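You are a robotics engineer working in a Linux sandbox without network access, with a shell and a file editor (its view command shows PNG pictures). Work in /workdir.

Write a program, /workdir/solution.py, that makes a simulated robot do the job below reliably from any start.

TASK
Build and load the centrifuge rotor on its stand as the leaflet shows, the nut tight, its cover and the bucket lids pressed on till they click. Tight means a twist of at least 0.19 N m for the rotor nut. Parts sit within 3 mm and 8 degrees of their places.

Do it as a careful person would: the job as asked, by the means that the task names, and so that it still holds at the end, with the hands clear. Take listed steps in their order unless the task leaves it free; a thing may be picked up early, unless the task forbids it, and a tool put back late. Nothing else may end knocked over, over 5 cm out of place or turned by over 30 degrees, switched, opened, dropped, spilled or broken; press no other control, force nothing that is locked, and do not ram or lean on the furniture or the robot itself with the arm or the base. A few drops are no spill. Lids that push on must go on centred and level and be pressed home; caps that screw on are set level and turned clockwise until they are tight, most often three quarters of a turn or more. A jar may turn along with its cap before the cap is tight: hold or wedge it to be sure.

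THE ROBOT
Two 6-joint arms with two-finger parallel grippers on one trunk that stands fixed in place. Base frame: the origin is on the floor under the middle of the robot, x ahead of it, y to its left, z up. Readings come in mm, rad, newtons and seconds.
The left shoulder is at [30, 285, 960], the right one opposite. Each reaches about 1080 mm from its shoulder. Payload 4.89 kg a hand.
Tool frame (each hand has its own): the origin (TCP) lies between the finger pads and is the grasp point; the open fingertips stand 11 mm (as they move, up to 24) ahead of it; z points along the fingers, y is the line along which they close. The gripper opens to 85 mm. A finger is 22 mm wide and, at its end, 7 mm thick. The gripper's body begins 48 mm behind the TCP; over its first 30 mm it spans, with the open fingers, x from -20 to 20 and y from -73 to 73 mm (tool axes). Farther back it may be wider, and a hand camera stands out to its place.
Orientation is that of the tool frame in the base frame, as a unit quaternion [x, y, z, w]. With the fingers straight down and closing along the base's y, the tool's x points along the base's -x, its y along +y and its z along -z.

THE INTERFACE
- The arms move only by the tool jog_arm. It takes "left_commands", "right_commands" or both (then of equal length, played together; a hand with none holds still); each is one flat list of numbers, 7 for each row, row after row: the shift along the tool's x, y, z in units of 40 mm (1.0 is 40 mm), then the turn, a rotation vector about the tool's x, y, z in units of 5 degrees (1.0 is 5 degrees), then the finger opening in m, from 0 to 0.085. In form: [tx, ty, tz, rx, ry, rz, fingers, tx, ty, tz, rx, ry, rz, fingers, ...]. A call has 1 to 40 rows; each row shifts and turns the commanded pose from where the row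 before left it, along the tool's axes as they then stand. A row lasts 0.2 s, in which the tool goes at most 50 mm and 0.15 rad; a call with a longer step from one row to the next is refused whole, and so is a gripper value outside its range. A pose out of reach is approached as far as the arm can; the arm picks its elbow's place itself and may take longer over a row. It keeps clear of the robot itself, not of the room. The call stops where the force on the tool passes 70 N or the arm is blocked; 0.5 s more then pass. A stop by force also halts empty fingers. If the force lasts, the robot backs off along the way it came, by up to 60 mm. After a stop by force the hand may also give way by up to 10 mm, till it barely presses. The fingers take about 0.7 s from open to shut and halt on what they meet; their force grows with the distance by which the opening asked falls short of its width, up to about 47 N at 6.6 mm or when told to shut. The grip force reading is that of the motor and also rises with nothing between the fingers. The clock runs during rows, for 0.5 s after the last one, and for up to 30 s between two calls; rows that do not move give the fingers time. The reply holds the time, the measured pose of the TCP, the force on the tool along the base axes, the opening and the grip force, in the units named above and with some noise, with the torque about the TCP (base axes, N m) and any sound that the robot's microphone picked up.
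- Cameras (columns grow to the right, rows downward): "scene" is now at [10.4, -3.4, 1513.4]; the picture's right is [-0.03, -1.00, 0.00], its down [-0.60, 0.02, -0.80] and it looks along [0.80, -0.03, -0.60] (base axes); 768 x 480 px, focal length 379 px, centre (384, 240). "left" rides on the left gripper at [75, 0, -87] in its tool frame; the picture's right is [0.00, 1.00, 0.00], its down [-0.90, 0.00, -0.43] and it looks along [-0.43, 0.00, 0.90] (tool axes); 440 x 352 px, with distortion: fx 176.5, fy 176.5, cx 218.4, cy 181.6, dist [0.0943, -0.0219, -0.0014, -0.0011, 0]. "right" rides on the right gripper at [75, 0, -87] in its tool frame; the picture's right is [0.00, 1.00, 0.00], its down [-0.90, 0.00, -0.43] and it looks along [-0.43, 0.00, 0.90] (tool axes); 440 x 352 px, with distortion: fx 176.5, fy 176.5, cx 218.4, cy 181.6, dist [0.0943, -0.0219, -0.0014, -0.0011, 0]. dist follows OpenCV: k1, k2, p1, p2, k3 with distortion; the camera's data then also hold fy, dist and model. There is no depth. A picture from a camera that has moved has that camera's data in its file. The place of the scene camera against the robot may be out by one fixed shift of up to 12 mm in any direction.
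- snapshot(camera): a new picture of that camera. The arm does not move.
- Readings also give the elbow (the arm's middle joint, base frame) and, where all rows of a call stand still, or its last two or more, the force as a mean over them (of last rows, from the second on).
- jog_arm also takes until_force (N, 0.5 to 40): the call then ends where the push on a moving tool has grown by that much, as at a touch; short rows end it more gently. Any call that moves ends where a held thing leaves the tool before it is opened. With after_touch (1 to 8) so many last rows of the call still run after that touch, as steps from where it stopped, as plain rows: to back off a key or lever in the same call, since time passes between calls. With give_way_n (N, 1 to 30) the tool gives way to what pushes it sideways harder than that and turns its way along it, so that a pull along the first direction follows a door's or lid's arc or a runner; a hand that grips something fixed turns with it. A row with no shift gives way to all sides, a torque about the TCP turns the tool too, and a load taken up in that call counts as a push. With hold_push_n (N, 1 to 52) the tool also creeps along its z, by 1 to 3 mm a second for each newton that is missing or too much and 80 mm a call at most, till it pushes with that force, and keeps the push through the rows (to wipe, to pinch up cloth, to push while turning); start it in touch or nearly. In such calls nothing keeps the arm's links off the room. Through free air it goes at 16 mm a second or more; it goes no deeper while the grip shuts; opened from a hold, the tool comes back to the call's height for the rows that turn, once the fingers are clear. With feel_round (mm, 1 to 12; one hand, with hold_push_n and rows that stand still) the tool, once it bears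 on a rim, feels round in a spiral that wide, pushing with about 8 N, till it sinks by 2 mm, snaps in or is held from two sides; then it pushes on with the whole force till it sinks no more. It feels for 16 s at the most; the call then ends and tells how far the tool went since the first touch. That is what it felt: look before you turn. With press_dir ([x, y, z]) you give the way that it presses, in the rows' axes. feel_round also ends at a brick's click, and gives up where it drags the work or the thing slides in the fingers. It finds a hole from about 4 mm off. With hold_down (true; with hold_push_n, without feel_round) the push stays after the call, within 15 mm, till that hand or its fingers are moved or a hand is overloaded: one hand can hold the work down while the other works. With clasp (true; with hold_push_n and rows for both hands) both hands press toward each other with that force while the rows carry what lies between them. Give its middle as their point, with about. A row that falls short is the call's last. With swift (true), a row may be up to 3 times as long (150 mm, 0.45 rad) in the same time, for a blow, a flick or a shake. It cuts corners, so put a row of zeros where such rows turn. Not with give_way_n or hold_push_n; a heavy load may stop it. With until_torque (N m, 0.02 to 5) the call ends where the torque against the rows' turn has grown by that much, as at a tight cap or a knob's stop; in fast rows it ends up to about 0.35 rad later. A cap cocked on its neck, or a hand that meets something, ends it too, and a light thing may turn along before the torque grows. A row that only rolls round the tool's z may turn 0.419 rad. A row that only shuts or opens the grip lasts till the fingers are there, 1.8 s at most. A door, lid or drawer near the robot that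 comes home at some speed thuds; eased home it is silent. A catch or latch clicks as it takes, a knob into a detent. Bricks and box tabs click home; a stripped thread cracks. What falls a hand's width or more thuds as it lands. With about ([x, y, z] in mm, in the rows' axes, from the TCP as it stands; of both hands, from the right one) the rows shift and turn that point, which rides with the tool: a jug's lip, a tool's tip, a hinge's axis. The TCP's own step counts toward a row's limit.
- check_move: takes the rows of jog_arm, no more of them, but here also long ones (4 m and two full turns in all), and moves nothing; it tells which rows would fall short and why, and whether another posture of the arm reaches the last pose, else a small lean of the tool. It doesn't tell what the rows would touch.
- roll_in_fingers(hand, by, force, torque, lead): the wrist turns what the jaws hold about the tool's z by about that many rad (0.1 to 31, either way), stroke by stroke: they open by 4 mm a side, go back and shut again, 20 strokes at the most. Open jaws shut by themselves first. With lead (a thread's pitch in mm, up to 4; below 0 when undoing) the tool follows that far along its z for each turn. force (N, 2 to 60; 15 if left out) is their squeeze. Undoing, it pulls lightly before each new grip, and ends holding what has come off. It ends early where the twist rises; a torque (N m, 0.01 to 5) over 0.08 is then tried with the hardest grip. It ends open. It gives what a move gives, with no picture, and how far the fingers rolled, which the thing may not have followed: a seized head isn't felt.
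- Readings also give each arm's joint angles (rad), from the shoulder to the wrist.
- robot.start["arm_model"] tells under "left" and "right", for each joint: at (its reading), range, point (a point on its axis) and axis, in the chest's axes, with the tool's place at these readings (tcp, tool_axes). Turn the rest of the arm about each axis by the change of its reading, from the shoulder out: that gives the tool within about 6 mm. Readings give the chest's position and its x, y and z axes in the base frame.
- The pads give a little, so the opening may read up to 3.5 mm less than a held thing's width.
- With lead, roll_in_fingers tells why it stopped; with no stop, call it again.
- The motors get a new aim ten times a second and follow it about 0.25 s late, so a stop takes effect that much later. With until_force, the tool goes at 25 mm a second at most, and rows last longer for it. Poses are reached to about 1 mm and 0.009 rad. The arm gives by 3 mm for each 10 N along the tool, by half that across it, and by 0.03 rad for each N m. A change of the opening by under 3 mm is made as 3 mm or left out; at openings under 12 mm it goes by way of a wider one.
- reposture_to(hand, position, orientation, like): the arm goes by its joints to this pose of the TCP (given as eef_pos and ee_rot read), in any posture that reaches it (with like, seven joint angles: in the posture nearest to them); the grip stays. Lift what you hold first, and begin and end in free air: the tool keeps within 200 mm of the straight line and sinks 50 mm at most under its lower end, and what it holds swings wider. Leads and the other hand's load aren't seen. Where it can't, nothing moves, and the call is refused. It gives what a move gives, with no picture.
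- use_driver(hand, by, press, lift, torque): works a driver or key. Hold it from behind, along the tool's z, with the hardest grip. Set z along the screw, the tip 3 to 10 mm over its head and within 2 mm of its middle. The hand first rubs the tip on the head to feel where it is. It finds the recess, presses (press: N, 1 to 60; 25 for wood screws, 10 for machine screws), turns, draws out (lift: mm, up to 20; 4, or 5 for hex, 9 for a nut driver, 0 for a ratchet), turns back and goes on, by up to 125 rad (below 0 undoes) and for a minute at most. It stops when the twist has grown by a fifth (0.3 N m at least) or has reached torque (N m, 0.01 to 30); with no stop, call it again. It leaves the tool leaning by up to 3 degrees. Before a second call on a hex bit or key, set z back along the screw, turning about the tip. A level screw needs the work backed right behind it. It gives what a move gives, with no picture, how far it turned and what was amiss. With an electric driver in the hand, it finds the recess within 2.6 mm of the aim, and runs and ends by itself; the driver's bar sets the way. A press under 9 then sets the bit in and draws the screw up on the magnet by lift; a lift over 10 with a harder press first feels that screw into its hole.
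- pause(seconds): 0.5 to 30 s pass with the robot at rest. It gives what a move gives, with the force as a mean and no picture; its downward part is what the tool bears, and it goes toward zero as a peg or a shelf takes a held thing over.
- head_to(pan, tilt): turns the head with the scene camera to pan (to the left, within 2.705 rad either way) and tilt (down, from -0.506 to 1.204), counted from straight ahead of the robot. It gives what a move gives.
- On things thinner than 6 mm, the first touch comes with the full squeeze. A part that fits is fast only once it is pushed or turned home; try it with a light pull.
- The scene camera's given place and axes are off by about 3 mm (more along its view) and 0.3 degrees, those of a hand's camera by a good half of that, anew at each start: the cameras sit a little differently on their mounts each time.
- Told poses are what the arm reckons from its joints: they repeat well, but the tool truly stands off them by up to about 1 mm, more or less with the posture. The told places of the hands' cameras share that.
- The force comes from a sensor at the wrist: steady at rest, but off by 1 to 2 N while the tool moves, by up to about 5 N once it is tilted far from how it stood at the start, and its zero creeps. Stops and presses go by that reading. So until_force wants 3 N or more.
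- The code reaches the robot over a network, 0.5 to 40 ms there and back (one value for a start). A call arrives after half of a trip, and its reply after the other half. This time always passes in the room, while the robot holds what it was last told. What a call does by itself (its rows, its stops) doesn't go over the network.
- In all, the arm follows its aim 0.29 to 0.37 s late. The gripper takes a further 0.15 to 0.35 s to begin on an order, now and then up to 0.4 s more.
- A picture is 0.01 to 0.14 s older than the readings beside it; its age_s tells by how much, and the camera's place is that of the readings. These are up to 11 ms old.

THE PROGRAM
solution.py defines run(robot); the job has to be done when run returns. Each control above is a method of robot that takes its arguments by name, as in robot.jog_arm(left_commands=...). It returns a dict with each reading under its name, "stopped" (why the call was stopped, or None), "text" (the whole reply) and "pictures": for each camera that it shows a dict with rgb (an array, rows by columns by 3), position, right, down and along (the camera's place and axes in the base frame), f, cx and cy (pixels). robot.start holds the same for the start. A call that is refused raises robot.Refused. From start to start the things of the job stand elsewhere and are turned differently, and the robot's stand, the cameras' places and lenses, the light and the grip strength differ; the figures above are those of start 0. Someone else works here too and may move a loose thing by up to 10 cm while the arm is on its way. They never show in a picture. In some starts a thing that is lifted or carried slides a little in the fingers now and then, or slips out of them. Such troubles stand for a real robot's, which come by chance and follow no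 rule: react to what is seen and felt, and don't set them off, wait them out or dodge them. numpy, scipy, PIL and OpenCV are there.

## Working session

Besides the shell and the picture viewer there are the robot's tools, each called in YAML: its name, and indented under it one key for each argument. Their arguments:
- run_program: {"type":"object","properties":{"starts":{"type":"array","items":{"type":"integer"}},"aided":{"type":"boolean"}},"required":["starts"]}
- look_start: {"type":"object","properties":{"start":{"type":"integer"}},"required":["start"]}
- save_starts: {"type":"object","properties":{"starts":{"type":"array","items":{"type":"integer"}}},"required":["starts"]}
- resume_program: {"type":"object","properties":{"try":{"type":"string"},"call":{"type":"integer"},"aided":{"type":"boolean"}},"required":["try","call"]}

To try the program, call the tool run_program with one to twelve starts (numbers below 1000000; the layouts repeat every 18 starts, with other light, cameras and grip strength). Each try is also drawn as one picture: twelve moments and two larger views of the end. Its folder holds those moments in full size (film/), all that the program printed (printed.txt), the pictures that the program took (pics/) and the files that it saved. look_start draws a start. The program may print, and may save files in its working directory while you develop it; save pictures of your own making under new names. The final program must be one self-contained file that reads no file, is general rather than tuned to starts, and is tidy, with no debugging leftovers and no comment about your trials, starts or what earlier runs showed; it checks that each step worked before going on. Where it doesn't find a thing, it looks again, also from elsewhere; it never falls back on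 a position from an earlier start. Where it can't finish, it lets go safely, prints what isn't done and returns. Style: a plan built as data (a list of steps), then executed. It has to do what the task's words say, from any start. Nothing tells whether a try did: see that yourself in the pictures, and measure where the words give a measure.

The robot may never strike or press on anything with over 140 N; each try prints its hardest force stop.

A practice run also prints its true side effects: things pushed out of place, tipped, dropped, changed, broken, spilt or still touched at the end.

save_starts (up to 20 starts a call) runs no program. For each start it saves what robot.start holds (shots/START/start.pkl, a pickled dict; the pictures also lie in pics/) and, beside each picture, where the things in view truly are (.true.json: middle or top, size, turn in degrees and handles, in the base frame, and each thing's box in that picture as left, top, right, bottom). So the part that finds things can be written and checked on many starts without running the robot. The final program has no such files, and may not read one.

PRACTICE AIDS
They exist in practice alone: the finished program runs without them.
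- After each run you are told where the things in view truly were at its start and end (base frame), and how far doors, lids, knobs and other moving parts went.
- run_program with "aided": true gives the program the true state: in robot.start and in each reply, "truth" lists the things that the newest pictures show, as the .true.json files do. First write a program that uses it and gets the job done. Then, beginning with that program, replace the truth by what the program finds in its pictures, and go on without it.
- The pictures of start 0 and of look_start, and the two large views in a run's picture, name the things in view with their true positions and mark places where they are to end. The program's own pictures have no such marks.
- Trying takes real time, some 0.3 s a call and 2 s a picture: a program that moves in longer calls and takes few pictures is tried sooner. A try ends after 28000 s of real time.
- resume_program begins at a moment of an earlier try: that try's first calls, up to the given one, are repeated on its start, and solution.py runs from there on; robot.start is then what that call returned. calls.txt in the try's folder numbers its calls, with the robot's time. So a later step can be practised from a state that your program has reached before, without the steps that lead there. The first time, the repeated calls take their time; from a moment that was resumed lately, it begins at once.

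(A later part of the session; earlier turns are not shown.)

```bash
cd /workdir; cat src/50_bench.py
```

```text
# ----------------------------------------------------------------- the bench

def spins(kind, at):
    """The turns about a part's axis at which it can be gripped."""
    if 45 < tilt_of(at) < 135:
        return [half + roll for half in (0, 180) for roll in (0, -10, 10, -18, 18)]
    return range(0, 360, 90 if kind.shape is ROTOR else 10)


def best(moves):
    return max(moves, key=lambda move: move.merit, default=None)


class Bench:
    """What is known about where the stand and the parts are, and how the hands can get at them."""

    def __init__(self, stand, hands):
        self.stand, self.hands = stand, hands
        self.things = []
        self.rack = np.zeros((0, 4))  # posts for the parts of the rack that have been emptied
        self.failures = []            # tool poses at which something went wrong
        self.given_up = []            # things that could not be got at, and may not be parts at all
        self.upset = set()            # the kinds of which a part may have fallen over

    def having(self, state, kind=None):
        return [thing for thing in self.things if thing.state == state and kind in (None, thing.kind)]

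    def missing(self, kind):
        return kind.count > sum(thing.kind is kind and thing.state != "unsure" for thing in self.things)

    def forget(self, *things):
        self.things = [thing for thing in self.things if thing not in things]

    def below(self, place):
        return np.array([place[0], place[1], self.stand[2, 3]])

    def fitted(self, name, near):
        return min(self.having("fitted", KINDS[name]), key=lambda t: norm(t.place - near[:3, 3]))

    def seat(self, kind, fork=None):
        """Where a part belongs: on the spindle, or in the fork that points this many quarter turns round."""
        if fork is None:
            return self.stand @ pose(UP * kind.seat)
        rotor = self.fitted("rotor", self.stand)
        yaw = yaw_of(self.stand) + 90 * fork
        yaw += wrap(yaw_of(rotor.pose) - yaw, 90)
        seat = upright(self.below(rotor.place), yaw) @ pose((FORK_RADIUS, 0, kind.seat))
        if kind.onto:
            seat[:2, 3] = self.fitted(kind.onto, seat).place[:2]
        return seat

    def built(self, but=None):
        """The shapes and poses of the stand and of what is on it."""
        return [(STAND, self.stand)] + [(t.kind.shape, t.pose) for t in self.having("fitted") if t is not but]

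    def posts(self, but=None, wider=0):
        """All obstacles but one thing, with loose things taken as `wider` than they are."""
        rows = [posts_at(self.stand, STAND_POSTS + LEAFLET_POSTS), self.rack]
        rows += [thing.posts for thing in self.having("fitted") if thing is not but]
        rows += [thing.posts + [0, 0, 0, wider] for thing in self.having("loose") if thing is not but]
        return np.vstack(rows)

    # ---- reading pictures

    def sight(self, view, focus=None):
        """Fits the stand, the rotor and one more fitted thing to a view, and notes how they sit.

        Tells by how much the whole seems shifted in this view, and how well the last of them fitted.
        """
        things = [t for t in self.having("fitted") if t.kind.shape is ROTOR and t is not focus] + [focus] * bool(focus)
        views = [view.behind(self.built()[1:])] + [view.behind(self.built(but=thing)) for thing in things]
        spread = [1.5, 1.5, 1]
        for thing in things:
            spread += [0.3, 0.3, 0.3, 2] if thing.kind.shape is ROTOR else [1.5, 1.5, 0.3, 1e-3]

        def poses(v):
            return [spun(shifted(t.pose, own[:3]), own[3]) for t, own in zip(things, v[3:].reshape(-1, 4))]

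        def layout(v):
            shapes = [STAND] + [thing.kind.seated for thing in things]
            return [(part, view.pose, shape, shifted(at, v[:3]))
                    for part, shape, at in zip(views, shapes, [self.stand] + poses(v))]

        fit = fit_edges(layout, spread, (4, 3, 2, 1.5))
        for thing, at in zip(things, poses(fit.values)):
            if thing.kind.shape is ROTOR:
                at[:3, 3] = thing.place
            thing.pose = at
        return fit.values[:3], fit.support(slice(-1, None))

    def take_in(self, view, centre, half, expected=None):
        """Notes the loose parts that a view shows around a place on the bench, and returns them."""
        view = view.without(self.built())
        wanted = {kind: kind.count - len(self.having("fitted", kind) + self.having("held", kind)) for kind in KINDS.values()}
        sightings = [(sighting.weight, kind, sighting) for kind in wanted if wanted[kind]
                     for sighting in find_parts(view, kind, centre, half)]
        sightings += [(0.9 * sighting.weight, kind, sighting) for kind in self.upset if wanted[kind]
                      for sighting in find_fallen(view, kind, centre, half)]
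        if expected:
            sightings += [((1.5 if expected.studied else 1) * sighting.weight, expected.kind, sighting)
                          for sighting in find_near(view, expected.kind, expected.pose)]
        covered, seen = np.zeros_like(view.free), []
        for _, kind, sighting in sorted(sightings, key=lambda entry: -entry[0]):
            mask = view.mask(kind.bare, sighting.pose)
            if wanted[kind] and self.in_the_open(apply(sighting.pose, UP * kind.height / 2)) \
                    and (mask & covered).sum() <= 0.5 * mask.sum():
                wanted[kind] -= 1
                covered |= mask
                seen.append(self.note(kind, sighting))
        return seen

    def in_the_open(self, place):
        """Whether a place is off the stand and short of the leaflet, whose drawings look like parts."""
        ahead, aside, _ = apply(inverse(self.stand), place)
        return ahead < (215 if abs(aside) < 350 else 260) and max(abs(ahead), abs(aside)) > 80

    def note(self, kind, sighting):
        seen = Thing(kind, sighting.pose, "unsure")
        known = self.having("loose", kind) + self.having("unsure", kind)
        thing = min(known, key=lambda t: norm(t.middle - seen.middle), default=None)
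        if thing is None or norm(thing.middle - seen.middle) > 28:
            thing = seen
            self.things.append(thing)
        if kind.period and thing.stands and seen.stands:
            seen.pose = spun(seen.pose, kind.period * round((yaw_of(thing.pose) - yaw_of(seen.pose)) / kind.period))
        if sighting.weight >= 0.85 * thing.weight:
            thing.studied &= norm(thing.middle - seen.middle) < 6 and norm(turn_between(thing.pose, seen.pose)) < 12
            thing.pose, thing.weight, thing.support = seen.pose, sighting.weight, sighting.support
        if sighting.sure and not any(t.kind is kind and norm(t.middle - seen.middle) < 28 for t in self.given_up):
            thing.state = "loose"
        return thing

    # ---- planning

    def merit(self, hand, tool, opening, lift, posts):
        """How good a tool pose is, if the arm can reach it from above and touches nothing there."""
        slack, joints = hand.posture(tool)
        awry = abs(wrap(heading_of(tool) - hand.bearing(tool[:3, 3])))
        across = (self.stand[1, 3] - tool[1, 3]) * hand.mirror[1]
        if slack < 4 or lean_of(tool) > 64 or awry > 125 or across > 260 or hand.slack(shifted(tool, UP * lift)) < 4:
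            return None
        if apply(tool, gripper(opening).corners)[:, 2].min() < self.stand[2, 3] + 1:
            return None
        near = posts[np.linalg.norm(posts[:, :2] - tool[:2, 3], axis=1) - posts[:, 3] < 190]
        room = min(clearance(joints, posts) - WRIST_RADIUS, clearance(apply(tool, gripper(opening).surface), near))
        if room < 2:
            return None
        failed = sum(norm((tool - other)[:2, 3]) < 25 and norm(turn_between(tool, other)) < 20 for other in self.failures)
        return min(room, 12) + min(slack, 20) / 5 - lean_of(tool) / 8 - awry / 15 - 1.5 * hand.parked - 6 * failed

    def reaches(self, hand, thing, hold, at, lift):
        """The spins with which a hand can hold a thing at a pose, each with its merit."""
        posts = self.posts(but=thing)
        merits = {spin: self.merit(hand, spun(at, spin) @ hold.tool, hold.opening, lift, posts)
                  for spin in spins(thing.kind, at)}
        return {spin: merit for spin, merit in merits.items() if merit is not None}

    def moves(self, thing, holds, goals, entry=0.0, period=0, short=0):
        """The best way for each hand and hold to bring a thing to each of these goals."""
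        for hand, hold in itertools.product(self.hands, holds):
            takings = self.reaches(hand, thing, hold, thing.pose, thing.kind.lift)
            for goal in goals if takings else ():
                settings = self.reaches(hand, thing, hold, shifted(goal, UP * short), entry + HOVER - short)
                pairs = [(a + b, first, second) for first, a in takings.items() for second, b in settings.items()
                         if not period or (second - first) % period == 0]
                if pairs:
                    merit, first, second = max(pairs)
                    merit += 10 * thing.support - norm(goal[:3, 3] - thing.place) / 100
                    yield Move(hand, thing, hold, first, goal, spun(goal, second) @ hold.tool, merit)

    def moves_to_seat(self, thing, seat):
        kind = thing.kind
        holds = top_holds(kind, kind.leans) if thing.stands or not kind.period else []
        return self.moves(thing, holds, [seat], kind.entry, kind.period, max(kind.short, 0))

    def free_spots(self, thing):
        """A few clear places on the bench, none far from a thing."""
        places = apply(self.stand, grid((105, 35), (560, 35), (0, 1)) - [70, 0, 0])
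        room = distances(places, self.posts(but=thing))[0].min(1)
        cost = np.linalg.norm(places - thing.middle, axis=1) - 5 * room.clip(0, 110)
        spots = []
        for place in places[np.argsort(cost)]:
            if len(spots) < 6 and all(norm(place - other) > 90 for other in spots):
                spots.append(place)
        return spots

    def move_aside(self, thing, seat=None, away_from=()):
        """A move to a free spot from which a thing gets on toward the seat."""
        kind, posts = thing.kind, self.posts(but=thing)
        spots = [spot for spot in self.free_spots(thing) if all(norm(spot - other.middle) > 130 for other in away_from)]
        standing = [upright(spot) for spot in spots if not kind.raised]
        lying = [kind.lying(spot, yaw) for spot in spots for yaw in range(0, 360, 45) if kind.shape is not ROTOR]
        for goals in (standing, lying):
            goals = [goal for goal in goals if clearance(apply(goal, kind.shape.surface), posts) > 20]
            for move in sorted(self.moves(thing, all_holds(kind), goals), key=lambda m: -m.merit)[:40]:
                if seat is None or self.gets_on(thing, move.goal, seat):
                    return move
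        return None

    def gets_on(self, thing, at, seat):
        """Whether a thing, if it were at this pose, could be taken to the seat or be stood up."""
        was, thing.pose = thing.pose, at
        upright_there = [] if thing.stands or thing.kind.raised else [upright(self.below(thing.middle))]
        gets = any(self.moves_to_seat(thing, seat)) or any(self.moves(thing, all_holds(thing.kind), upright_there))
        thing.pose = was
        return gets

    def next_move(self, kind, seat):
        """The move that gets a part of this kind on toward the seat; a fallen one comes first."""
        things = self.having("loose", kind)
        for group in ([t for t in things if not t.stands], [t for t in things if t.stands]):
            move = best(move for thing in group for move in self.moves_to_seat(thing, seat))
            for thing in group:
                move = move or self.move_aside(thing, seat)
            if move:
                return move
        return None

    def make_room(self, kind):
        """A move that takes a neighbour away from the parts of this kind."""
        things = self.having("loose", kind)
        apart = {other: min(norm(other.middle - thing.middle) for thing in things) for other in self.having("loose")
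                 if things and other.kind is not kind and not (other.kind.raised and other.stands)}
        moves = (self.move_aside(other, away_from=things) for other in sorted(apart, key=apart.get) if apart[other] < 110)
        return next(filter(None, moves), None)

    def viewpoints(self, thing, headings, leans):
        """Merit, hand and tool pose for each clear, close look at a thing."""
        posts = self.posts(but=thing)
        target = thing.middle + UP * 15 * thing.stands
        for hand, heading, lean, distance in itertools.product(self.hands, headings, leans, (165, 200, 240)):
            tool = viewpoint(target, distance, heading, lean)
            merit = self.merit(hand, tool, OPEN, 0, self.posts(wider=10))
            ray = np.linspace(target, apply(tool, CAMERA_IN_TOOL), 30)
            if merit is not None:
                yield merit + min(clearance(ray, posts), 15) - distance / 15, hand, tool
```

```bash
cd /workdir; cat src/60_job.py
```

```text
# ------------------------------------------------------------------- the job

WORK_AREA = np.array([800.0, 0.0, 900.0])
HEAD_VIEWS = ((0, 0.6), (0.3, 0.75), (-0.3, 0.75), (0, 0.4))
STAND_VIEWS = {"left": ((-25, 15), (-65, 25), (10, 30)), "right": ((30, 20), (65, 28), (0, 32))}
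# Where a hand looks from: the tool's place beside the stand, its heading and its lean.
SURVEY = {"left": (((-50, 250, 230), 0, 5), ((-120, 30, 200), 0, 0)),
          "right": (((40, -300, 260), 5, 15), ((-80, -280, 260), 0, 0))}
SEARCH = {"left": (((-170, 300, 200), 0, 0), ((-120, 560, 230), 10, 0), ((70, 480, 230), 0, 20),
                   ((80, 130, 230), -40, 22), ((-10, 170, 220), -80, 15)),
          "right": (((-190, -130, 200), 0, 0), ((-190, -400, 200), 0, 0), ((-120, -660, 230), -10, 0),
                    ((60, -560, 230), 0, 20), ((70, -110, 230), 40, 25), ((-20, -90, 220), 80, 18))}
# What is tried when a part does not go in: a shift along the heading, one across it, and a turn.
NUDGES = ((0, 0, 0), (0, 0, 4), (0, 0, -4), (1.5, 0, 0), (-1.5, 0, 0), (0, 1.5, 0), (0, -1.5, 0), (3, 0, 0), (-3, 0, 0))
# How far a part in the fingers is expected to be shifted along, and turned about, the tool's axes.
FIRM, ASKEW = (1.5, 0.3, 0.4, 0.2, 0.7, 0.2), (3, 0.5, 3, 1, 6, 1)
ATTEMPTS = 16


class Job:
    def __init__(self, robot):
        self.robot = robot
        self.clicks = []
        self.hands = [Hand(robot, side, self.clicks) for side in ("left", "right")]
        self.bench = None
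        self.move = None           # the one that is under way
        self.lost_at = None        # where a part went missing that has not been looked for yet
        self.doubtful = None       # a move that may have left the present step's part on its seat

    # ---- getting about

    def travel(self, hand, goal):
        """Takes the other hand out of the way, and this one to the goal."""
        for other in self.hands:
            if other is not hand and not other.parked:
                self.go(other, other.home)
        self.go(hand, goal)

    def go(self, hand, goal):
        """Up, across over all that is in the way, and down to the goal."""
        outline = gripper(round(hand.asked or hand.opening)).surface
        if hand.load:
            outline = np.vstack([outline, apply(hand.load.grip, hand.load.thing.kind.shape.surface)])
        height = max(hand.place[2], goal[2, 3])
        if self.bench:
            posts = np.vstack([self.bench.posts(wider=30), [*self.bench.stand[:3, 3], 2000]])
            for tool in [hand.pose] + between(hand.pose, goal, 20, 6):
                rise = max(rise_over(apply(tool, outline), posts, 15), rise_over(hand.posture(tool)[1], posts, WRIST_RADIUS))
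                height = max(height, tool[2, 3] + rise)
        corners = [hand.pose] + [shifted(end, UP * (height - end[2, 3])) for end in (hand.pose, goal)] + [goal]
        path = []
        for a, b in zip(corners, corners[1:]):
            path += [hand.within_reach(tool) for tool in between(a, b, 25 if hand.load else 36, 6.5) + [b]]
        steps = [tool for a, b in zip([hand.pose] + path, path) for tool in between(a, b, 45, 8)]
        if not hand.jog(steps):
            raise Trouble(f"the {hand.side} arm was stopped on its way: {hand.stopped}")
        if norm(path[-1][:3, 3] - hand.place) > 8 or norm(turn_between(path[-1], hand.pose)) > 4:
            raise Trouble(f"the {hand.side} arm did not get where it was sent")

    # ---- looking round

    def park(self):
        for hand in sorted(self.hands, key=lambda h: h.parked):
            self.go(hand, hand.home)

    def overviews(self):
        """Views of the whole bench, from one place after another."""
        for pan, tilt in HEAD_VIEWS:
            self.robot.head_to(pan=pan, tilt=tilt)
            yield View(self.robot.snapshot(camera="scene")["pictures"]["scene"])
        for hand in self.hands:
            yield hand.look()

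    def get_ready(self):
        """Finds the stand, measures it and the hands' cameras against each other, and surveys the parts."""
        self.park()
        stand = next(filter(None, (find_stand(view, WORK_AREA, 400) for view in self.overviews())), None)
        if stand is None:
            raise Trouble("the stand is not found")
        self.bench = Bench(stand.pose, self.hands)
        stands = []
        for hand in reversed(self.hands):
            stand = self.measure_stand(hand)
            stands.append([*stand[:3, 3], yaw_of(stand)])
            self.bench.stand = upright(np.mean(stands, 0)[:3], np.mean(stands, 0)[3])
            for station in SURVEY[hand.side]:
                self.look_from(hand, *station)

    def measure_stand(self, hand):
        views = []
        for distance in (220, 260, 190):
            for heading, lean in STAND_VIEWS[hand.side]:
                self.travel(hand, viewpoint(self.bench.stand[:3, 3] + UP * 50, distance, heading, lean, 5))
                views.append(hand.look())
            mount, stand, support = calibrate(views, hand.mount, self.bench.stand)
            if support >= 0.45:
                hand.mount = mount
                return stand
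        raise Trouble(f"the {hand.side} hand's camera does not make out the stand")

    def look_from(self, hand, offset, heading, lean):
        hand.asked = OPEN
        self.travel(hand, tool_pose(self.bench.stand[:3, 3] + offset, heading, lean))
        self.bench.take_in(hand.look(), self.bench.below(hand.place), 330)

    def search(self, kind):
        """Looks for a missing part from further and further places, and then closely at whatever might be it."""
        bench = self.bench
        bench.upset.add(kind)
        bench.forget(*bench.having("unsure", kind))
        near = (0, 0, 0) if self.lost_at is None else self.lost_at - bench.stand[:3, 3]
        self.lost_at = None
        stations = [(hand, station) for hand in self.hands for station in SURVEY[hand.side] + SEARCH[hand.side]]
        for hand, station in sorted(stations, key=lambda pair: norm(np.subtract(pair[1][0], near)[:2]) + 150 * pair[0].parked):
            if bench.missing(kind):
                self.look_from(hand, *station)
        for thing in sorted(bench.having("unsure", kind), key=lambda t: -t.weight)[:5]:
            if bench.missing(kind):
                with suppress(Trouble):
                    self.study(thing)
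        if not bench.having("loose", kind) and bench.having("unsure", kind):
            max(bench.having("unsure", kind), key=lambda t: (t.studied, t.weight)).state = "loose"

    def find_again(self, hand, thing):
        view = hand.look()
        thing.weight = 0
        if thing not in self.bench.take_in(view, self.bench.below(thing.middle), 130, thing):
            self.bench.forget(thing)
            raise Trouble(f"the {thing.kind.name} is not where it was")
        return view

    def study(self, thing):
        """Looks at a thing from the side: a bucket with one of its pins facing the camera, a lying part across its axis."""
        for _ in range(3):
            before = thing.pose
            yaw = math.degrees(math.atan2(*before[1::-1, 0 if thing.stands else 2]))
            headings = [yaw + side + off for side in (-90, 90) for off in (-12, 0, 12)]
            choices = [*self.bench.viewpoints(thing, headings, (20, 28, 36) if thing.stands else (0, 12, 24))]
            choices = choices or [*self.bench.viewpoints(thing, range(-90, 91, 30), (0, 15, 30, 45))]
            if not choices:
                break
            _, hand, tool = max(choices, key=lambda choice: choice[0])
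            hand.asked = OPEN
            self.travel(hand, tool)
            view = self.find_again(hand, thing)
            if thing.stands and thing.kind.shape is BUCKET:
                thing.pose = turn_to_pins(view, thing.pose, range(-90, 90, 3))
            if norm(turn_between(before, thing.pose)) < 12:
                break
        thing.studied = True

    # ---- taking a part

    def fetch(self, kind, seat):
        """Takes a part of this kind in hand, ready to be set on the seat."""
        bench = self.bench
        for _ in range(12):
            if self.lost_at is not None or not bench.having("loose", kind):
                self.search(kind)
            move = bench.next_move(kind, seat)
            vague = [thing for thing in ([move.thing] if move else bench.having("loose", kind)) if thing.vague]
            if vague:
                self.study(vague[0])
                continue
            move = self.move = move or bench.make_room(kind)
            if move is None:
                break
            self.take(move)
            if move.goal is seat:
                return move
            self.put_down(move.hand, move.goal, move.setting)
        bench.given_up += bench.having("loose", kind)
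        bench.forget(*bench.having("loose", kind))
        raise Trouble("none is found that the fingers can get at")

    def take(self, move):
        hand, thing, hold, kind = move.hand, move.thing, move.hold, move.thing.kind
        planned, was_vague = move.taking, thing.vague
        hand.asked = hold.opening
        above = headroom(planned, hold, thing.points)
        self.travel(hand, shifted(planned, above))
        self.find_again(hand, thing)
        goal = move.taking
        if thing.vague and not was_vague or norm(turn_between(planned, goal)) > 20:
            raise Trouble(f"the {kind.name} is not as it was")
        if self.bench.merit(hand, goal, hold.opening, kind.lift, self.bench.posts(but=thing) - [0, 0, 0, 1]) is None:
            raise Trouble(f"there is no room for the fingers beside the {kind.name}")
        hand.move(shifted(goal, above), step=10)
        if not hand.move(goal, step=5, until_force=8):
            hand.move(shifted(goal, above), step=10)
            raise Trouble(f"the fingers met something beside the {kind.name}")
        hand.trim(goal)
        if not hand.close_on(hold):
            hand.move(shifted(goal, above), step=10)
            raise Trouble(f"the fingers missed the {kind.name}")
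        if kind.raised and thing.stands:
            self.bench.rack = np.vstack([self.bench.rack, posts_at(thing.pose, RACK_POSTS)])
        move.taken = move.grip = inverse(hand.pose) @ thing.pose
        move.grip[1, 3] -= apply(move.grip, UP * kind.height / 2)[1]
        hand.load, thing.state = move, "held"
        hand.move(shifted(hand.pose, UP * 8), step=3, still=0)
        hand.rise(kind.lift - 8, step=12)
        self.check_grip(hand, hand.look())
        move.taken = move.grip

    def check_grip(self, hand, view):
        """Measures how the part sits in the fingers, and whether it has slid down in them."""
        move, kind = hand.load, hand.load.thing.kind
        shape = kind.shape if move.thing.stands else kind.bare
        if not hand.holds:
            raise Trouble("it has slipped out of the fingers")
        at = view.tool @ move.taken
        held = fit_held(view, kind, shape, move.taken, FIRM, (4, 2, 1.5))
        sunk, _ = best_shift(view, shape, at, grid((0, 1), (0, 1), (6, 0.5)) - UP * 5)
        guesses = [(sunk, FIRM, 0)] if sunk[2] < -2.5 else []
        if held.support < 0.55:
            guesses += [(best_shift(view, shape, at, grid((8, 1), (0, 1), (8, 1)) @ view.tool[:3, :3].T)[0], ASKEW, 0.1)]
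        for shift, spread, margin in guesses:
            slid = fit_held(view, kind, shape, inverse(view.tool) @ shifted(at, shift), spread, (4, 3, 2, 1.5))
            if slid.support > held.support + margin:
                held, move.taken = slid, slid.pose
        if held.support < 0.35:
            raise Trouble("it sits askew in the fingers")
        move.grip = held.pose
        return held

    # ---- setting it down

    def over(self, hand, seat, height, tool=None, period=0):
        """The pose, about as turned as `tool`, that holds the part this far over a seat."""
        grip = hand.load.grip
        spin = yaw_of(inverse(seat) @ (hand.pose if tool is None else tool) @ grip)
        return spun(shifted(seat, UP * height), spin - wrap(spin, period) if period else spin) @ inverse(grip)

    def height_over(self, hand, seat):
        return apply(hand.pose, hand.load.grip[:3, 3])[2] - seat[2, 3]

    def put_down(self, hand, place, tool):
        """Sets the part in hand down loose."""
        thing = hand.load.thing
        self.travel(hand, self.over(hand, place, thing.kind.lift / 2, tool))
        hand.move(self.over(hand, place, -4, tool), step=4, until_force=5)
        self.let_go(hand.load)
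        thing.pose, thing.state, thing.weight, thing.studied = place, "loose", 0, False

    def let_go(self, move):
        hand = move.hand
        hand.load = None
        hand.set_fingers(move.hold.opening)
        hand.rise(move.headroom[2])

    def line_up(self, hand, step):
        """Brings the part over its seat, by pictures that show them both. Returns the seat as they show it."""
        kind = step.kind
        for _ in range(3):
            view = hand.look()
            self.check_grip(hand, view)
            receiver = kind.onto and self.bench.fitted(kind.onto, self.bench.seat(kind, step.fork))
            shift, _ = self.bench.sight(view.without([(kind.shape, view.tool @ hand.load.grip)]), receiver)
            seat = shifted(self.bench.seat(kind, step.fork), shift)
            goal = self.over(hand, seat, kind.entry + HOVER, period=kind.period)
            if norm((goal[:3, 3] - hand.place) * [1, 1, 0.5]) < 4:
                break
            hand.trim(goal)
        goal = self.over(hand, seat, kind.entry + 5, period=kind.period)
        hand.move(goal, step=5)
        hand.trim(goal)
        return seat

    def lower(self, hand, seat):
        """Lowers the part onto its seat, giving way sideways and trying round about. Tells whether it went."""
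        kind, free = hand.load.thing.kind, hand.force
        axes = upright((0, 0, 0), heading_of(hand.pose))
        for forward, sideways, turn in NUDGES:
            if turn and not kind.period:
                continue
            aim = spun(shifted(seat, apply(axes, (forward, sideways, 0))), turn)
            for _ in range(4):
                hand.move(*(self.over(hand, aim, height, period=kind.period)
                            for height in (self.height_over(hand, aim) - 0.1, kind.short)),
                          step=2.2, still=0, until_force=4 if kind.shape is NUT else 6)
                hand.jog([], still=2)
                height, push = self.height_over(hand, seat), (hand.force - free) * [1, 1, 0]
                if height < kind.enough:
                    return True
                if norm(push) < 1.5:
                    break
                aim = shifted(aim, push / norm(push) * min(1.2, 0.3 * norm(push)))
            hand.rise(5, step=3)
        return False

    def bring(self, step):
        """Fetches the step's part and holds it on its seat."""
        kind = step.kind
        move = self.doubtful = self.fetch(kind, self.bench.seat(kind, step.fork))
        hand = move.hand
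        for _ in range(2):
            self.travel(hand, self.over(hand, move.goal, kind.entry + HOVER, move.setting, kind.period))
            move.goal = self.line_up(hand, step)
            if self.lower(hand, move.goal):
                return move
        raise Trouble("it does not go onto its seat")

    def find_seated(self, move, step):
        """If this move has left the step's part on its seat, puts the open fingers round it again."""
        hand, thing = move.hand, move.thing
        hand.asked = move.hold.opening
        self.travel(hand, shifted(move.setting, move.headroom))
        if self.is_seated(move, step):
            self.bench.forget(thing)
            goal = upright(thing.place, yaw_of(move.setting @ inverse(move.hold.tool)))
            hand.move(shifted(goal @ move.hold.tool, UP * max(step.kind.short, 0)), step=4, until_force=6)
            if hand.close_on(move.hold):
                move.goal, move.grip = goal, inverse(move.hold.tool)
                return move
        self.doubtful = None
        return None

    def is_seated(self, move, step):
        """Looks whether the part is on its seat, and if so notes it as fitted."""
        thing = move.thing
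        seat = thing.pose = self.bench.seat(step.kind, step.fork)
        thing.state = "fitted"
        self.bench.forget(thing)
        self.bench.things.append(thing)
        _, support = self.bench.sight(move.hand.look(), thing)
        if support < 0.45 or norm(thing.place - seat[:3, 3]) > 5:
            self.bench.forget(thing)
        return thing in self.bench.things

    # ---- the ways of making a part fast

    def screw_on(self, move):
        hand = move.hand
        hand.load = None
        for _ in range(8):
            hand.call("roll_in_fingers", hand=hand.side, by=31, force=20, torque=0.3, lead=PITCH)
            down = apply(hand.pose, move.grip[:3, 3])[2] - move.goal[2, 3] < 4
            tight = down and "twist" in (hand.stopped or "")
            if tight:
                break
            if hand.stopped and not down:
                hand.call("roll_in_fingers", hand=hand.side, by=-3, force=30, lead=-PITCH)
        self.let_go(move)
        if not tight:
            raise Trouble("it does not get tight")

    def press_on(self, move):
        hand = move.hand
        self.let_go(move)
        hand.set_fingers(0)
        edge = apply(hand.pose, (min(9.5, 3 * lean_of(hand.pose)), 0, fingertip(0)))
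        touching = shifted(hand.pose, apply(move.goal, UP * move.thing.kind.height) - edge)
        hand.move(shifted(touching, UP * 8), step=5)
        hand.trim(shifted(touching, UP * 8))
        hand.move(shifted(touching, UP * -3), step=1.2, still=0, until_force=4)
        for force in (15, 30, 45, 52):
            if force < 50 or self.clicks[-1:] != ["snap"]:
                hand.push_down(force)
        hand.push_down(2)
        hand.move(shifted(touching, UP * 20), step=5)
        if self.clicks[-1:] != ["snap"]:
            raise Trouble("it has not clicked")

    # ---- the steps

    def carry_out(self, step):
        self.move = self.doubtful = None
        self.clicks.clear()
        for attempt in range(ATTEMPTS):
            try:
                if attempt:
                    self.recover()
                return self.fit(step)
            except (Trouble, self.robot.Refused) as trouble:
                print(f"{step}: {trouble}")
                self.bench.upset.add(step.kind)
        raise Trouble(f"the {step.part} could not be fitted")

    def fit(self, step):
        move = (self.doubtful and self.find_seated(self.doubtful, step)) or self.bring(step)
        try:
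            step.means(self, move)
        finally:
            self.bench.forget(move.thing)
        if not self.is_seated(move, step):
            self.lost_at = move.goal[:3, 3]
            raise Trouble("it is not seen on its seat")

    def recover(self):
        """Empties the hand after a trouble, and notes what not to try in the same way again."""
        move, self.move = self.move, None
        if move is None:
            return
        hand = move.hand
        if hand.load:
            hand.call("pause", seconds=1)
        if hand.load and not hand.holds:
            hand.load, self.lost_at = None, hand.place
            self.bench.forget(move.thing)
            return
        self.bench.failures.append(hand.pose if hand.load else move.taking)
        if hand.load:
            self.move, self.doubtful = move, None
            self.put_down(hand, move.thing.pose, move.taking)
            self.move = None

    def finish(self):
        """Sets down what is still in hand and takes both hands clear."""
        for action in (self.recover, self.recover, self.park):
            with suppress(Trouble, self.robot.Refused):
                action()


@dataclass(frozen=True)
class Step:
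    part: str
    means: callable
    fork: int = None

    @property
    def kind(self):
        return KINDS[self.part]

    def __str__(self):
        return self.part if self.fork is None else f"{self.part} for fork {self.fork}"


FORKS = (0, 1, 3, 2)  # the far ones first
PLAN = [Step("rotor", Job.let_go), Step("washer", Job.let_go), Step("nut", Job.screw_on), Step("cover", Job.press_on),
        *(Step("bucket", Job.let_go, fork) for fork in FORKS),
        *(Step("sleeve", Job.let_go, fork) for fork in FORKS),
        *(Step("tube", Job.let_go, fork) for fork in FORKS),
        *(Step("lid", Job.press_on, fork) for fork in FORKS)]


def run(robot):
    job, to_do = Job(robot), list(PLAN)
    try:
        job.get_ready()
        while to_do:
            job.carry_out(to_do[0])
            to_do.pop(0)
    except (Trouble, robot.Refused) as trouble:
        print(f"Stopped: {trouble}.")
    finally:
        job.finish()
        print("Not done: " + ", ".join(map(str, to_do)) if to_do else "The rotor is built and loaded.")
```

```bash
cd /workdir; nproc; cat dev/build.py dev/debug.py dev/hooks.py; cat dev/lg.sh dev/seg.sh dev/v.py dev/lab.py; cat tmp/exp.py
```

```text
2
"""build.py final | build.py LAST [run_dir step]"""
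import sys,glob,base64,pickle
src=''.join(open(f).read() for f in sorted(glob.glob('/workdir/src/*.py')))
if sys.argv[1]!='final':
    res=''
    if len(sys.argv)>3:
        raw=open(glob.glob('/workdir/runs/%s*/state%02d.pkl'%(sys.argv[2],int(sys.argv[3])))[0],'rb').read(); res=base64.b64encode(raw).decode()
        print('resume at call',pickle.loads(raw)['call'])
    src+='\nLAST=%s\nRESUME=%r\nHOOKS=%r\n'%(sys.argv[1],res,open('/workdir/dev/hooks.py').read()+(open('/workdir/tmp/exp.py').read() if 'exp' in sys.argv else ''))+open('/workdir/dev/debug.py').read()
compile(src,'solution.py','exec')
open('/workdir/solution.py','w').write(src)


# ---- development harness (never part of the final program)
import pickle, base64, traceback, re as _re, time as _time
np.set_printoptions(suppress=True, precision=2, linewidth=200)
_print = print
def print(*a): log('TROUBLE', *a, show=True)
_LOG = open('log.txt', 'w')
_S = dict(call=0, clock=0.0, truth={}, views=0)
def log(*a, show=False):
    t = '[%d %.0fs] ' % (_S['call'], _S['clock']) + ' '.join(('%.2f' % x) if isinstance(x, float) else str(x) for x in a)
    _LOG.write(t + '\n'); _LOG.flush()
    if show: _print(t)
class _Robot:
    def __init__(s, r): s.r = r; s.start = r.start; s.Refused = r.Refused; s.last = None
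    def __getattr__(s, name):
        f = getattr(s.r, name)
        def call(**k):
            rep = f(**k); _S['call'] += 1; s.last = rep
            _S['clock'] = rep.get('clock', _S['clock'])
            if rep.get('truth'): _S['truth'] = rep['truth']
            if name != 'snapshot':
                side = k.get('hand') or ('right' if 'right_commands' in k else 'left')
                opts = {a: (np.round(b, 2).tolist() if isinstance(b, (list, float)) else b) for a, b in k.items() if 'commands' not in a}
                n = len(k.get(side + '_commands', [])) // 7
                extra = [l for l in rep['text'].split('\n') if not _re.match(r'(clock|left_|right_|chest|head pan|truth|\w+ joints allow)', l) and l.strip()]
                log('   ', name, side[0], n, opts, np.array(rep[side + '_eef_pos']), 'F', np.array(rep[side + '_wrist_force']), 'T', np.array(rep[side + '_wrist_torque']),
                    'o', rep[side + '_opening'], '|', _re.sub(r'; the commanded pose now lies.*?got', '', ' '.join(extra))[:400])
            return rep
        return call
def _wrap(cls, name, after):
    f = getattr(cls, name)
    def g(self, *a, **k):
        r = f(self, *a, **k); after(self, r, *a, **k); return r
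    setattr(cls, name, g)
def _pose(m): return '%s yaw %.1f tilt %.1f' % (m[:3, 3], yaw_of(m), tilt_of(m))
_NAMES = {'rotor': 'centrifuge rotor', 'washer': 'clamp washer', 'nut': 'rotor nut', 'cover': 'nut cover', 'bucket': 'rotor bucket', 'sleeve': 'tube sleeve', 'tube': 'crude oil tube', 'lid': 'bucket lid'}
def _true(kind, at):
    ts = [t for t in _S['truth'] or [] if t['name'] == _NAMES[kind.name]]
    if not ts: return ''
    c = apply(at, [0, 0, kind.height / 2])
    t = min(ts, key=lambda t: norm(c - t['centre']))
    return 'true-est %s dyaw %.1f tilt %s' % (t['centre'] - c, wrap(t['yaw'] - yaw_of(at), kind.period) if kind.period else 0, t['tilt'])
exec(HOOKS)
def run(robot):
    robot = _Robot(robot)
    first = 0
    if RESUME:
        st = pickle.loads(base64.b64decode(RESUME)); first = st['step']; _S['call'] = st['call']
        job = _restore(robot, st)
        _S['job'] = job
    else:
        job = _S['job'] = Job(robot)
    try:
        if 'experiment' in globals():
            for h in job.hands: h.read(robot.start)
            return experiment(job, robot, *job.hands)
        if not RESUME:
            job.get_ready()
            log('stand', _pose(job.bench.stand), [(t.kind.name, t.place[:2].round().tolist(), round(t.support, 2)) for t in job.bench.things])
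        for k, step in list(enumerate(PLAN))[first:LAST]:
            pickle.dump({**_state(job), 'step': k}, open('state%02d.pkl' % k, 'wb'))
            log('STEP', k, step.part, step.fork)
            job.carry_out(step)
        pickle.dump({**_state(job), 'step': LAST}, open('state%02d.pkl' % LAST, 'wb'))
        if LAST == 20: job.finish()
        log('END', show=True)
    except Exception as e:
        log('FAILED', k if 'k' in dir() else '', repr(e), show=True); log(traceback.format_exc())
def _state(job):
    return dict(stand=job.bench.stand, things=[{**vars(t), 'kind': t.kind.name} for t in job.bench.things],
                hands=[{k: v for k, v in vars(h).items() if k not in ('robot', 'load', 'clicks')} for h in job.hands],
                job={k: v for k, v in vars(job).items() if k not in ('robot', 'hands', 'bench', 'clicks', 'move', 'doubtful')},
                bench={**{k: v for k, v in vars(job.bench).items() if k not in ('things', 'hands')}, 'upset': [k.name for k in job.bench.upset], 'given_up': []}, call=_S['call'])
def _restore(robot, st):
    job = Job.__new__(Job); job.robot = robot; job.hands = []; job.clicks = []; job.lost_at = job.move = job.doubtful = None; vars(job).update(st['job'])
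    for d in st['hands']:
        h = Hand.__new__(Hand); vars(h).update(d); h.robot = robot; h.load = None; h.clicks = job.clicks
        h.mirror = np.array([1, 1 if h.side == 'left' else -1, 1]); job.hands.append(h)
    job.bench = Bench(st['stand'], job.hands); vars(job.bench).update(st['bench']); job.bench.upset = {KINDS[n] for n in job.bench.upset}
    job.bench.things = [Thing(**{**t, 'kind': KINDS[t['kind']]}) for t in st['things']]
    return job
def _look(self, v):
    p = self.robot.last['pictures'][self.side]; job = _S['job']
    pickle.dump(dict(picture=dict(p), tool=self.pose, mount=self.mount, opening=self.opening, side=self.side, grip=self.load and self.load.grip,
                     load=self.load and self.load.thing.kind.name, truth=self.robot.last.get('truth'), stand=job.bench.stand,
                     things=[(t.kind.name, t.pose, t.state) for t in job.bench.things]), open('v%04d.pkl' % _S['call'], 'wb'))
    log('  look', self.side)
_wrap(Hand, 'look', _look)
def _move(g):
    return g and '%s %s at %s tilt %.0f: h%.0f l%.0f -> %s tilt %.0f h%.0f l%.0f merit %.1f' % (g.hand.side, g.thing.kind.name, g.thing.middle.round(), tilt_of(g.thing.pose),
        heading_of(g.taking), lean_of(g.taking), g.goal[:3, 3].round(), tilt_of(g.goal), heading_of(g.setting), lean_of(g.setting), g.merit)
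_wrap(Bench, 'next_move', lambda s, g, *a: log(' choose', _move(g)))
_wrap(Job, 'check_grip', lambda s, f, h, v, **k: log(' grip', (h.load.grip - inverse(h.load.hold.tool))[:3, 3], 'tilt %.1f' % (tilt_of(h.load.hold.tool @ h.load.grip)), 'sup', f.support, f.count, _true(h.load.thing.kind, h.pose @ h.load.grip)))
_wrap(Bench, 'sight', lambda s, r, v, f=None, *a: log(' sight', r[0], 'sup', r[1], 'rotor', [round(wrap(yaw_of(t.pose), 90), 1) for t in s.having('fitted', KINDS['rotor'])], f and (f.kind.name, f.place - s.stand[:3, 3], _true(f.kind, shifted(f.pose, r[0])))))
_wrap(Job, 'lower', lambda s, r, h, seat: log(' lowered', r, float(s.height_over(h, seat))))
_wrap(Bench, 'take_in', lambda s, r, *a, **k: log(' seen', [(t.kind.name, t.middle[:2].round(1).tolist(), round(tilt_of(t.pose)), round(t.support, 2), round(t.weight, 1), _true(t.kind, t.pose)[9:]) for t in r]))
_wrap(Job, 'search', lambda s, r, kind: log(' SURVEY', [(t.state[0], t.middle[:2].round().tolist(), round(tilt_of(t.pose)), round(t.support, 2), round(t.weight, 1)) for t in s.bench.things if t.kind is kind and t.state != 'fitted'], 'missing', s.bench.missing(kind)))
_wrap(Job, 'study', lambda s, r, t: log(' studied', t.state, t.middle.round(), round(tilt_of(t.pose)), t.support, _true(t.kind, t.pose)))
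_wrap(Bench, 'make_room', lambda s, g, *a: log(' choose ROOM', _move(g)))
def _result(s, r, step):
    seat = s.bench.seat(KINDS[step.part], step.fork)
    ts = [t for t in _S['truth'] if t['name'] == _NAMES[step.part] and norm(seat[:2, 3] - t['centre'][:2]) < 20]
    log(' RESULT', step.part, step.fork, [(t['centre'][:2], t['foot_top_z'], t['yaw'], t['tilt']) for t in ts])
_wrap(Job, 'fit', _result)
_cal = calibrate
def calibrate(*a):
    r = _cal(*a); log(' calibrated', r[0][:3, 3], _pose(r[1]), 'sup', r[2]); return r
#!/bin/bash
# lg.sh run [from-step [to-step]] : the log without free-air moves
f=$(ls -d /workdir/runs/$1*|head -1)/log.txt
awk -v a="${2:-0}" -v b="${3:-99}" '/\] STEP /{s=$4} s!=""&&s>=a&&s<=b' $f | grep -v '^ \|Traceback\|  look \| seen \|jog_arm . [0-9]* {} .*| *$' | sed 's/array//g; s/true-est/te/; s/np.float64//g; s/stopped in row \([0-9]*\) ([a-z]* hand): the force on the tool changed by as much as was asked/touch@\1/g; s/ T \[[^]]*\]//; s/, .press_dir.: \[[^]]*\]//; s/  */ /g' | cut -c1-${W:-190}
#!/bin/bash
# seg.sh run from-call to-call kind : the log between two calls, with sightings of one kind only
python3 - "$@" <<'PY'
import sys,re,glob,os
run,a,b,kind=sys.argv[1],int(sys.argv[2]),int(sys.argv[3]),sys.argv[4]
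for l in open(glob.glob('/workdir/runs/%s'%run)[0]+'/log.txt'):
    m=re.match(r'\[(\d+) ',l)
    if not m or not a<=int(m.group(1))<=b: continue
    l=re.sub(r' +',' ',l.rstrip()).replace('array','').replace('true-est','te')
    if re.search(r'jog_arm . \d+ \{\} .*\|$| look | pause ',l): continue
    if ' seen ' in l:
        items=re.findall(r"\('%s', (.*?'[^']*')\)"%kind,l)
        if not items: continue
        l=l.split(' seen ')[0]+' seen '+' ; '.join(re.sub(r"dyaw \S+ |[',]",'',i) for i in items)
    l=re.sub(r' T \[[^]]*\]','',l); l=re.sub(r'stopped in row (\d+) \(\w+ hand\): the force on the tool changed by as much as was asked',r'touch@\1',l); l=re.sub(r' \d+s\]',']',l,1)
    print(l[:int(os.environ.get('W',200))])
PY
"""v.py run cols scale calls... : raw pictures (flipped) of saved views"""
import sys; sys.path.insert(0,'/workdir/dev')
from lab import *
d=glob.glob('/workdir/runs/%s*'%sys.argv[1])[0]; ims=[]
for c in sys.argv[4:]:
    crop=c.endswith('c'); c=int(c.rstrip('c'))
    v=lv(d+'/v%04d.pkl'%c); im=np.ascontiguousarray(v.raw[::-1,::-1]); sc=float(sys.argv[3])
    if crop: im=im[60:236,110:330]; sc*=2
    im=cv2.resize(im,None,fx=sc,fy=sc,interpolation=cv2.INTER_CUBIC); cv2.putText(im,v.name,(4,14),0,0.45,(255,255,0),1); ims.append(im)
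tile(ims,int(sys.argv[2]),'/workdir/tmp/a.png')
import glob,pickle,sys
exec(''.join(open(f).read() for f in sorted(glob.glob('/workdir/src/*.py'))),globals())
np.set_printoptions(suppress=True,precision=2,linewidth=170)
def tile(ims,cols,out):
    h=max(i.shape[0] for i in ims);w=max(i.shape[1] for i in ims)
    ims=[cv2.copyMakeBorder(i,0,h-i.shape[0],0,w-i.shape[1],0) for i in ims]
    while len(ims)%cols: ims.append(ims[0]*0)
    cv2.imwrite(out,np.vstack([np.hstack(ims[i:i+cols]) for i in range(0,len(ims),cols)])[:,:,::-1])
def loadv(f):
    r=pickle.load(open(f,'rb')); v=View(list(r['pictures'].values())[0]); v.r=r
    if 'p' in r:
        v.tool=pose(r['p']); v.tool[:3,:3]=r['R']; v.opening=r['opening']
        if 'gripper' in globals(): v.free=1-v.mask(gripper(round(v.opening)),v.tool,3)
    return v
def show(v,items,size=440,half=None,centre=None,label='',flip=True,gain=190):
    pts=[edge_points(v,s,a) for s,a in items]
    allp=np.vstack([p[1] for p in pts]) if pts else np.zeros((0,2))
    if centre is None: centre=(allp.min(0)+allp.max(0))/2 if len(allp) else v.centre
    if half is None: half=np.ptp(allp,axis=0).max()/2+8 if len(allp) else 200
    sc=size/2/half*(-1 if flip else 1)
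    M=np.array([[sc,0,size/2-centre[0]*sc],[0,sc,size/2-centre[1]*sc]])
    src=v.rgb*gain; src=src+(1-v.free[...,None])*np.array([30,0,30])
    im=cv2.warpAffine(src.clip(0,255).astype(np.uint8),M,(size,size),flags=cv2.INTER_CUBIC)
    for P,px,n,t in pts:
        if not len(px): continue
        o,s=find_edges(v,px,n,t,1.5)
        for q,oo,ss in zip(px,o,s):
            cv2.circle(im,tuple(np.rint((M[:,:2]@q+M[:,2])*4).astype(int)),4,(0,255,0) if abs(oo)<.9 and ss>.015 else (255,0,0),-1,shift=2)
    cv2.putText(im,label,(4,14),0,0.45,(255,255,0),1)
    return im
def dimfit(make,d0,views,place,spread,spans=(2,1.5,1.5,1.5),start=None,dspread=2.0,verbose=True):
    """coordinate-free dims fit: make(dims)->Shape; place(x)->[(view,cam,at)]"""
    d=np.array(d0,float); x=np.zeros(len(spread)) if start is None else np.array(start,float); spread=np.array(spread,float)
    for span in spans:
        S=make(d); Sd=[make(d+0.1*e) for e in np.eye(len(d))]
        rows=[];ms=[];ws=[]
        L=place(x); Lx=[place(x+0.01*e) for e in np.eye(len(x))]
        for i,(v,cam,at) in enumerate(L):
            v.pose=cam; P,px,n,t=edge_points(v,S,at,1.0)
            if not len(P): continue
            o,s=find_edges(v,px,n,t,span)
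            J=[((v.pixels(apply(inverse(l[i][1])@l[i][2],P))-px)*n).sum(-1)/.01 for l in Lx]
            for S2 in Sd:
                P2,px2,n2,t2=edge_points(v,S2,at,0.5)
                dd=np.linalg.norm(P[:,None]-P2[None],axis=-1); k=dd.argmin(1)
                J.append(np.where(dd.min(1)<1.5,((px2[k]-px)*(n+n2[k])/2).sum(-1),0).clip(-.4,.4)/.1)
            rows.append(np.stack(J,-1));ms.append(-o);ws.append(np.clip((s-.008)/.04,0,1))
        J=np.vstack(rows);m=np.concatenate(ms);w0=np.concatenate(ws); ch=np.zeros(J.shape[1])
        pr=np.r_[spread,np.full(len(d),dspread)]
        for _ in range(6):
            w=w0/(1+((m+J@ch)/.6)**2)**2/.25
            ch=-np.linalg.solve(J.T@(J*w[:,None])+np.diag(pr**-2),J.T@(w*m)+np.r_[x,d-d0]/pr**2)
        x=x+ch[:len(x)];d=d+ch[len(x):]; r=m+J@ch; g=(abs(r)<.9)&(w0>.2)
    if verbose: print('dims',d,'x',x,'sup %.2f rms %.2f'%(g.mean(),np.sqrt((r[g]**2).mean())))
    return d,x
def fingercal(views,rot=(0,0,0)):
    keep=[v.free for v in views]
    for v in views: v.free=np.zeros_like(v.free); v.free[200:252]=1
    f=fit_edges(lambda x:[(v,v.told@pose(x,rot),FINGERTIPS,v.tool) for v in views],[3,3,3],(6,4,3,2,1.5))
    for v,k in zip(views,keep): v.free=k
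    return pose(f.values,rot),f
def loaddata(d):
    data,truth=pickle.load(open(d+'/data.pkl','rb')); V={}
    for k,r in data.items():
        v=View(list(r['pictures'].values())[0]); v.raw=list(r['pictures'].values())[0]['rgb']; v.name=k
        if 'p' in r:
            v.tool=pose(r['p']); v.tool[:3,:3]=r['R']; v.opening=r['opening']; v.free=1-v.mask(gripper(round(v.opening)),v.tool,3)
        V[k]=v
    return V,truth
NAMES={'rotor':'centrifuge rotor','washer':'clamp washer','nut':'rotor nut','cover':'nut cover','bucket':'rotor bucket','sleeve':'tube sleeve','tube':'crude oil tube','lid':'bucket lid'}
def remount(V,names):
    v=V[names[0]]; m0=inverse(v.tool)@v.told
    import copy
    w=copy.copy(v); w.free=np.zeros_like(v.free); w.free[200:252]=1; w.pose=m0
    sh,_=best_shift(w,FINGERTIPS,np.eye(4),grid((6,.75),(6,.75),(6,1.5)))
    m0=shifted(m0,-sh)
    f=fit_edges(lambda x:[(w,shifted(m0,x),FINGERTIPS,np.eye(4))],[3,3,3],(3,2,1.5))
    for k in names: V[k].pose=V[k].tool@shifted(m0,f.values)
    return f
def lv(f):
    """a view saved by the harness"""
    r=pickle.load(open(f,'rb')); v=View(r['picture']); v.raw=r['picture']['rgb']; v.tool=r['tool']; v.pose=r['tool']@r['mount']; v.r=r; v.name=f.split('/')[-1][:-4]
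    v=v.without([(gripper(round(r['opening'])),v.tool)])
    v.bench=Bench(shifted(r['stand'],UP*(0.8 if f.split('runs/')[-1][:3]<'023' else 0)),[]); v.bench.things=[Thing(KINDS[n],p,s) for n,p,s in r['things']]
    return v
import random
_D = dict(R=None, tried=0)
def print(*a): log('TROUBLE', *a)
_jog = Hand.jog
def _dropjog(self, poses, still=2, **o):
    poses = list(poses); job = _S['job']
    if self.load and _D['R'] and not o and self.load.goal[2, 3] > job.bench.stand[2, 3] + 20 and tilt_of(self.load.goal) < 5:
        seat = self.load.goal[:2, 3]
        near = [k for k, p in enumerate(poses) if norm(p[:2, 3] - seat) < _D['R'] and k > 2]
        if near and len(poses) > 8:
            k = near[0]; poses = (poses + [poses[-1]] * 4)[:k + 3][-40:] if k + 3 <= 40 else None
            if poses:
                rows, last = [], self.pose
                for i, t in enumerate(poses):
                    rows += [*(inverse(last) @ t)[:3, 3] / 40, *turn_between(last, t) / 5, (self.load.hold.width + 8) / 1000 if i >= k - 1 else 0.0]; last = t
                self.call('jog_arm', **{self.side + '_commands': [float(v) for v in rows]})
                self.call('pause', seconds=1)
                load, self.load = self.load, None; self.set_fingers(0); self.load = load
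                log('DROPPED', load.thing.kind.name, 'R', _D['R'], self.place - job.bench.stand[:3, 3]); _D['R'] = None; _D['dropped'] = load
                raise _Dropped()
    return _jog(self, poses, still, **o)
Hand.jog = _dropjog
class _Dropped(Exception): pass
def experiment(job, robot, L, R):
    rng = random.Random(round(sum(robot.start['left_eef_pos']) * 10) + SEED)
    job.get_ready(); B = job.bench; dead = set(); strays = []
    for k, step in enumerate(PLAN):
        kind = step.kind
        log('STEP', k, step.part, step.fork)
        if step.fork is not None and step.fork in dead: continue
        if k: _D['R'] = rng.choice([15, 30, 50, 70, 90, 120, 150])
        try:
            job.carry_out(step); _D['R'] = None; continue
        except _Dropped: pass
        except Trouble as e: log('FAILED', k, e, show=True); return
        mv = _D['dropped']; mv.hand.load = None; B.forget(mv.thing); job.lost_at = mv.hand.place.copy(); job.move = None
        B.upset.add(kind); truth = {}
        for hand, heading, lean in ((L, -65, 38), (L, -20, 20), (R, 65, 38), (R, 10, 38))[::1 if mv.hand is L else -1]:
            hand.asked = OPEN; job.travel(hand, viewpoint(B.stand[:3, 3] + UP * 40, 290, heading, lean, 5)); hand.look()
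            for t in _S['truth']:
                if t['name'] == _NAMES[kind.name]: truth[tuple(t['centre'])] = t
        known = [t.middle for t in B.things if t.kind is kind and t.state != 'unsure'] + strays
        new = [t for t in truth.values() if all(norm(np.array(t['centre']) - m) > 12 for m in known)]
        rel = [(np.array(t['centre']) - [820, 50, 900], t['tilt'], t['yaw']) for t in new]
        near = [r for r in rel if max(abs(r[0][:2])) < 105]
        log('LANDED', k, kind.name, step.fork, 'NEAR' if near else 'open', [(r[0].tolist(), r[1], r[2]) for r in rel])
        pickle.dump({**_state(job), 'step': k}, open('state%02d.pkl' % k, 'wb'))
        ok = False
        if not near and not (step.fork is None and None in dead):
            try: job.carry_out(step); ok = True
            except Trouble as e: log('GAVEUP', k, e); job.finish()
        if not ok:
            dead.add(step.fork); strays += [r[0] + [820, 50, 900] for r in rel]; job.lost_at = None
            object.__setattr__(kind, 'count', kind.count - 1)
            B.forget(*[t for t in B.things if t.kind is kind and t.state != 'fitted' and not t.stands])
            if step.fork is not None and step.part == 'bucket': dead.discard(step.fork) if False else None
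    log('END', show=True)
ATTEMPTS = 5
SEED = 1
```

```bash
cd /workdir; ls runs | tail -30; cat tmp/t8.py; W=220 dev/seg.sh 027_start0 240 280 bucket | head -120
```

```text
016_start6
017_start3
018_start3
019_start6
020_start5
021_start5
022_start5
023_start3
023_start4
024_start10
024_start11
024_start2
024_start3
024_start8
024_start9
025_start3
026_start12
026_start14
026_start2
026_start3
026_start6
026_start8
027_start0
027_start10
027_start11
027_start12
027_start13
027_start4
027_start5
027_start9
import sys,time; sys.path.insert(0,'dev'); sys.path.insert(0,'tmp')
from plan import *
hands=layout(8).hands
v=lv('runs/024_start8/v0205.pkl'); B=v.bench; B.hands=hands; kind=KINDS['bucket']
print([(t.kind.name,t.state,t.middle.round(),round(tilt_of(t.pose))) for t in B.things if t.kind is kind])
t=B.having('loose',kind)[0]; print(t.pose.round(2))
for h in hands:
    for hold in all_holds(kind):
        r=B.reaches(h,t,hold,t.pose,kind.lift)
        if r: print(h.side,round(lean_of(hold.tool)),hold.tool[:3,3].round(),{k:round(m,1) for k,m in r.items()})
t0=time.time(); print(desc(B.next_move(kind,B.seat(kind,2))),time.time()-t0); print(B.free_spots(t))
[252] seen [957.5 -91.9] 90 0.61 3.2 [ 0.5 -0.08 0.65] tilt 90
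[252] studied unsure [958. -92. 922.] 90 0.61 te [ 0.5 -0.08 0.65] dyaw 88.4 tilt 90
[259] SURVEY [('l', [958.0, -92.0], 90, 0.61, 3.2)] missing True
[259] choose right bucket at [958. -92. 922.] tilt 90: h-59 l27 -> [ 896. -405. 922.] tilt 90 h-0 l20 merit 15.8
[262] seen [957.4 -92.2] 90 0.69 4.8 [0.62 0.22 0.65] tilt 90 ; [1035.9 -84.7] 90 0.92 5.7 [-0.94 -0.31 -0.29] tilt 90
[264] jog_arm r 15 {'until_force': 8} [ 957.9 -101.5 936.2] F [-0.1 1. -0.7] o 60.00 |
[268] TROUBLE bucket for fork 3: the fingers missed the bucket
[268] choose right bucket at [957. -92. 922.] tilt 90: h120 l27 -> [646. 10. 922.] tilt 90 h90 l20 merit 19.4
[271] seen [954.3 -94.0] 90 0.76 4.0 [ 0.69 0.95 -0.35] tilt 90 ; [1035.9 -84.7] 90 0.92 5.7 [ 4.06 -2.31 -0.29] tilt 90
[273] jog_arm r 15 {'until_force': 8} [ 955.5 -103.6 936. ] F [ 0.3 1.5 -0.8] o 60.40 |
[278] TROUBLE bucket for fork 3: the fingers missed the bucket
[278] choose right bucket at [954. -94. 922.] tilt 90: h119 l27 -> [646. 10. 922.] tilt 90 h90 l20 merit 14.2
[280] seen [952.7 -94.7] 90 0.78 4.2 [ 0.33 -0.29 -0.35] tilt 90<stdin>:12: DeprecationWarning: 'count' is passed as positional argument
```

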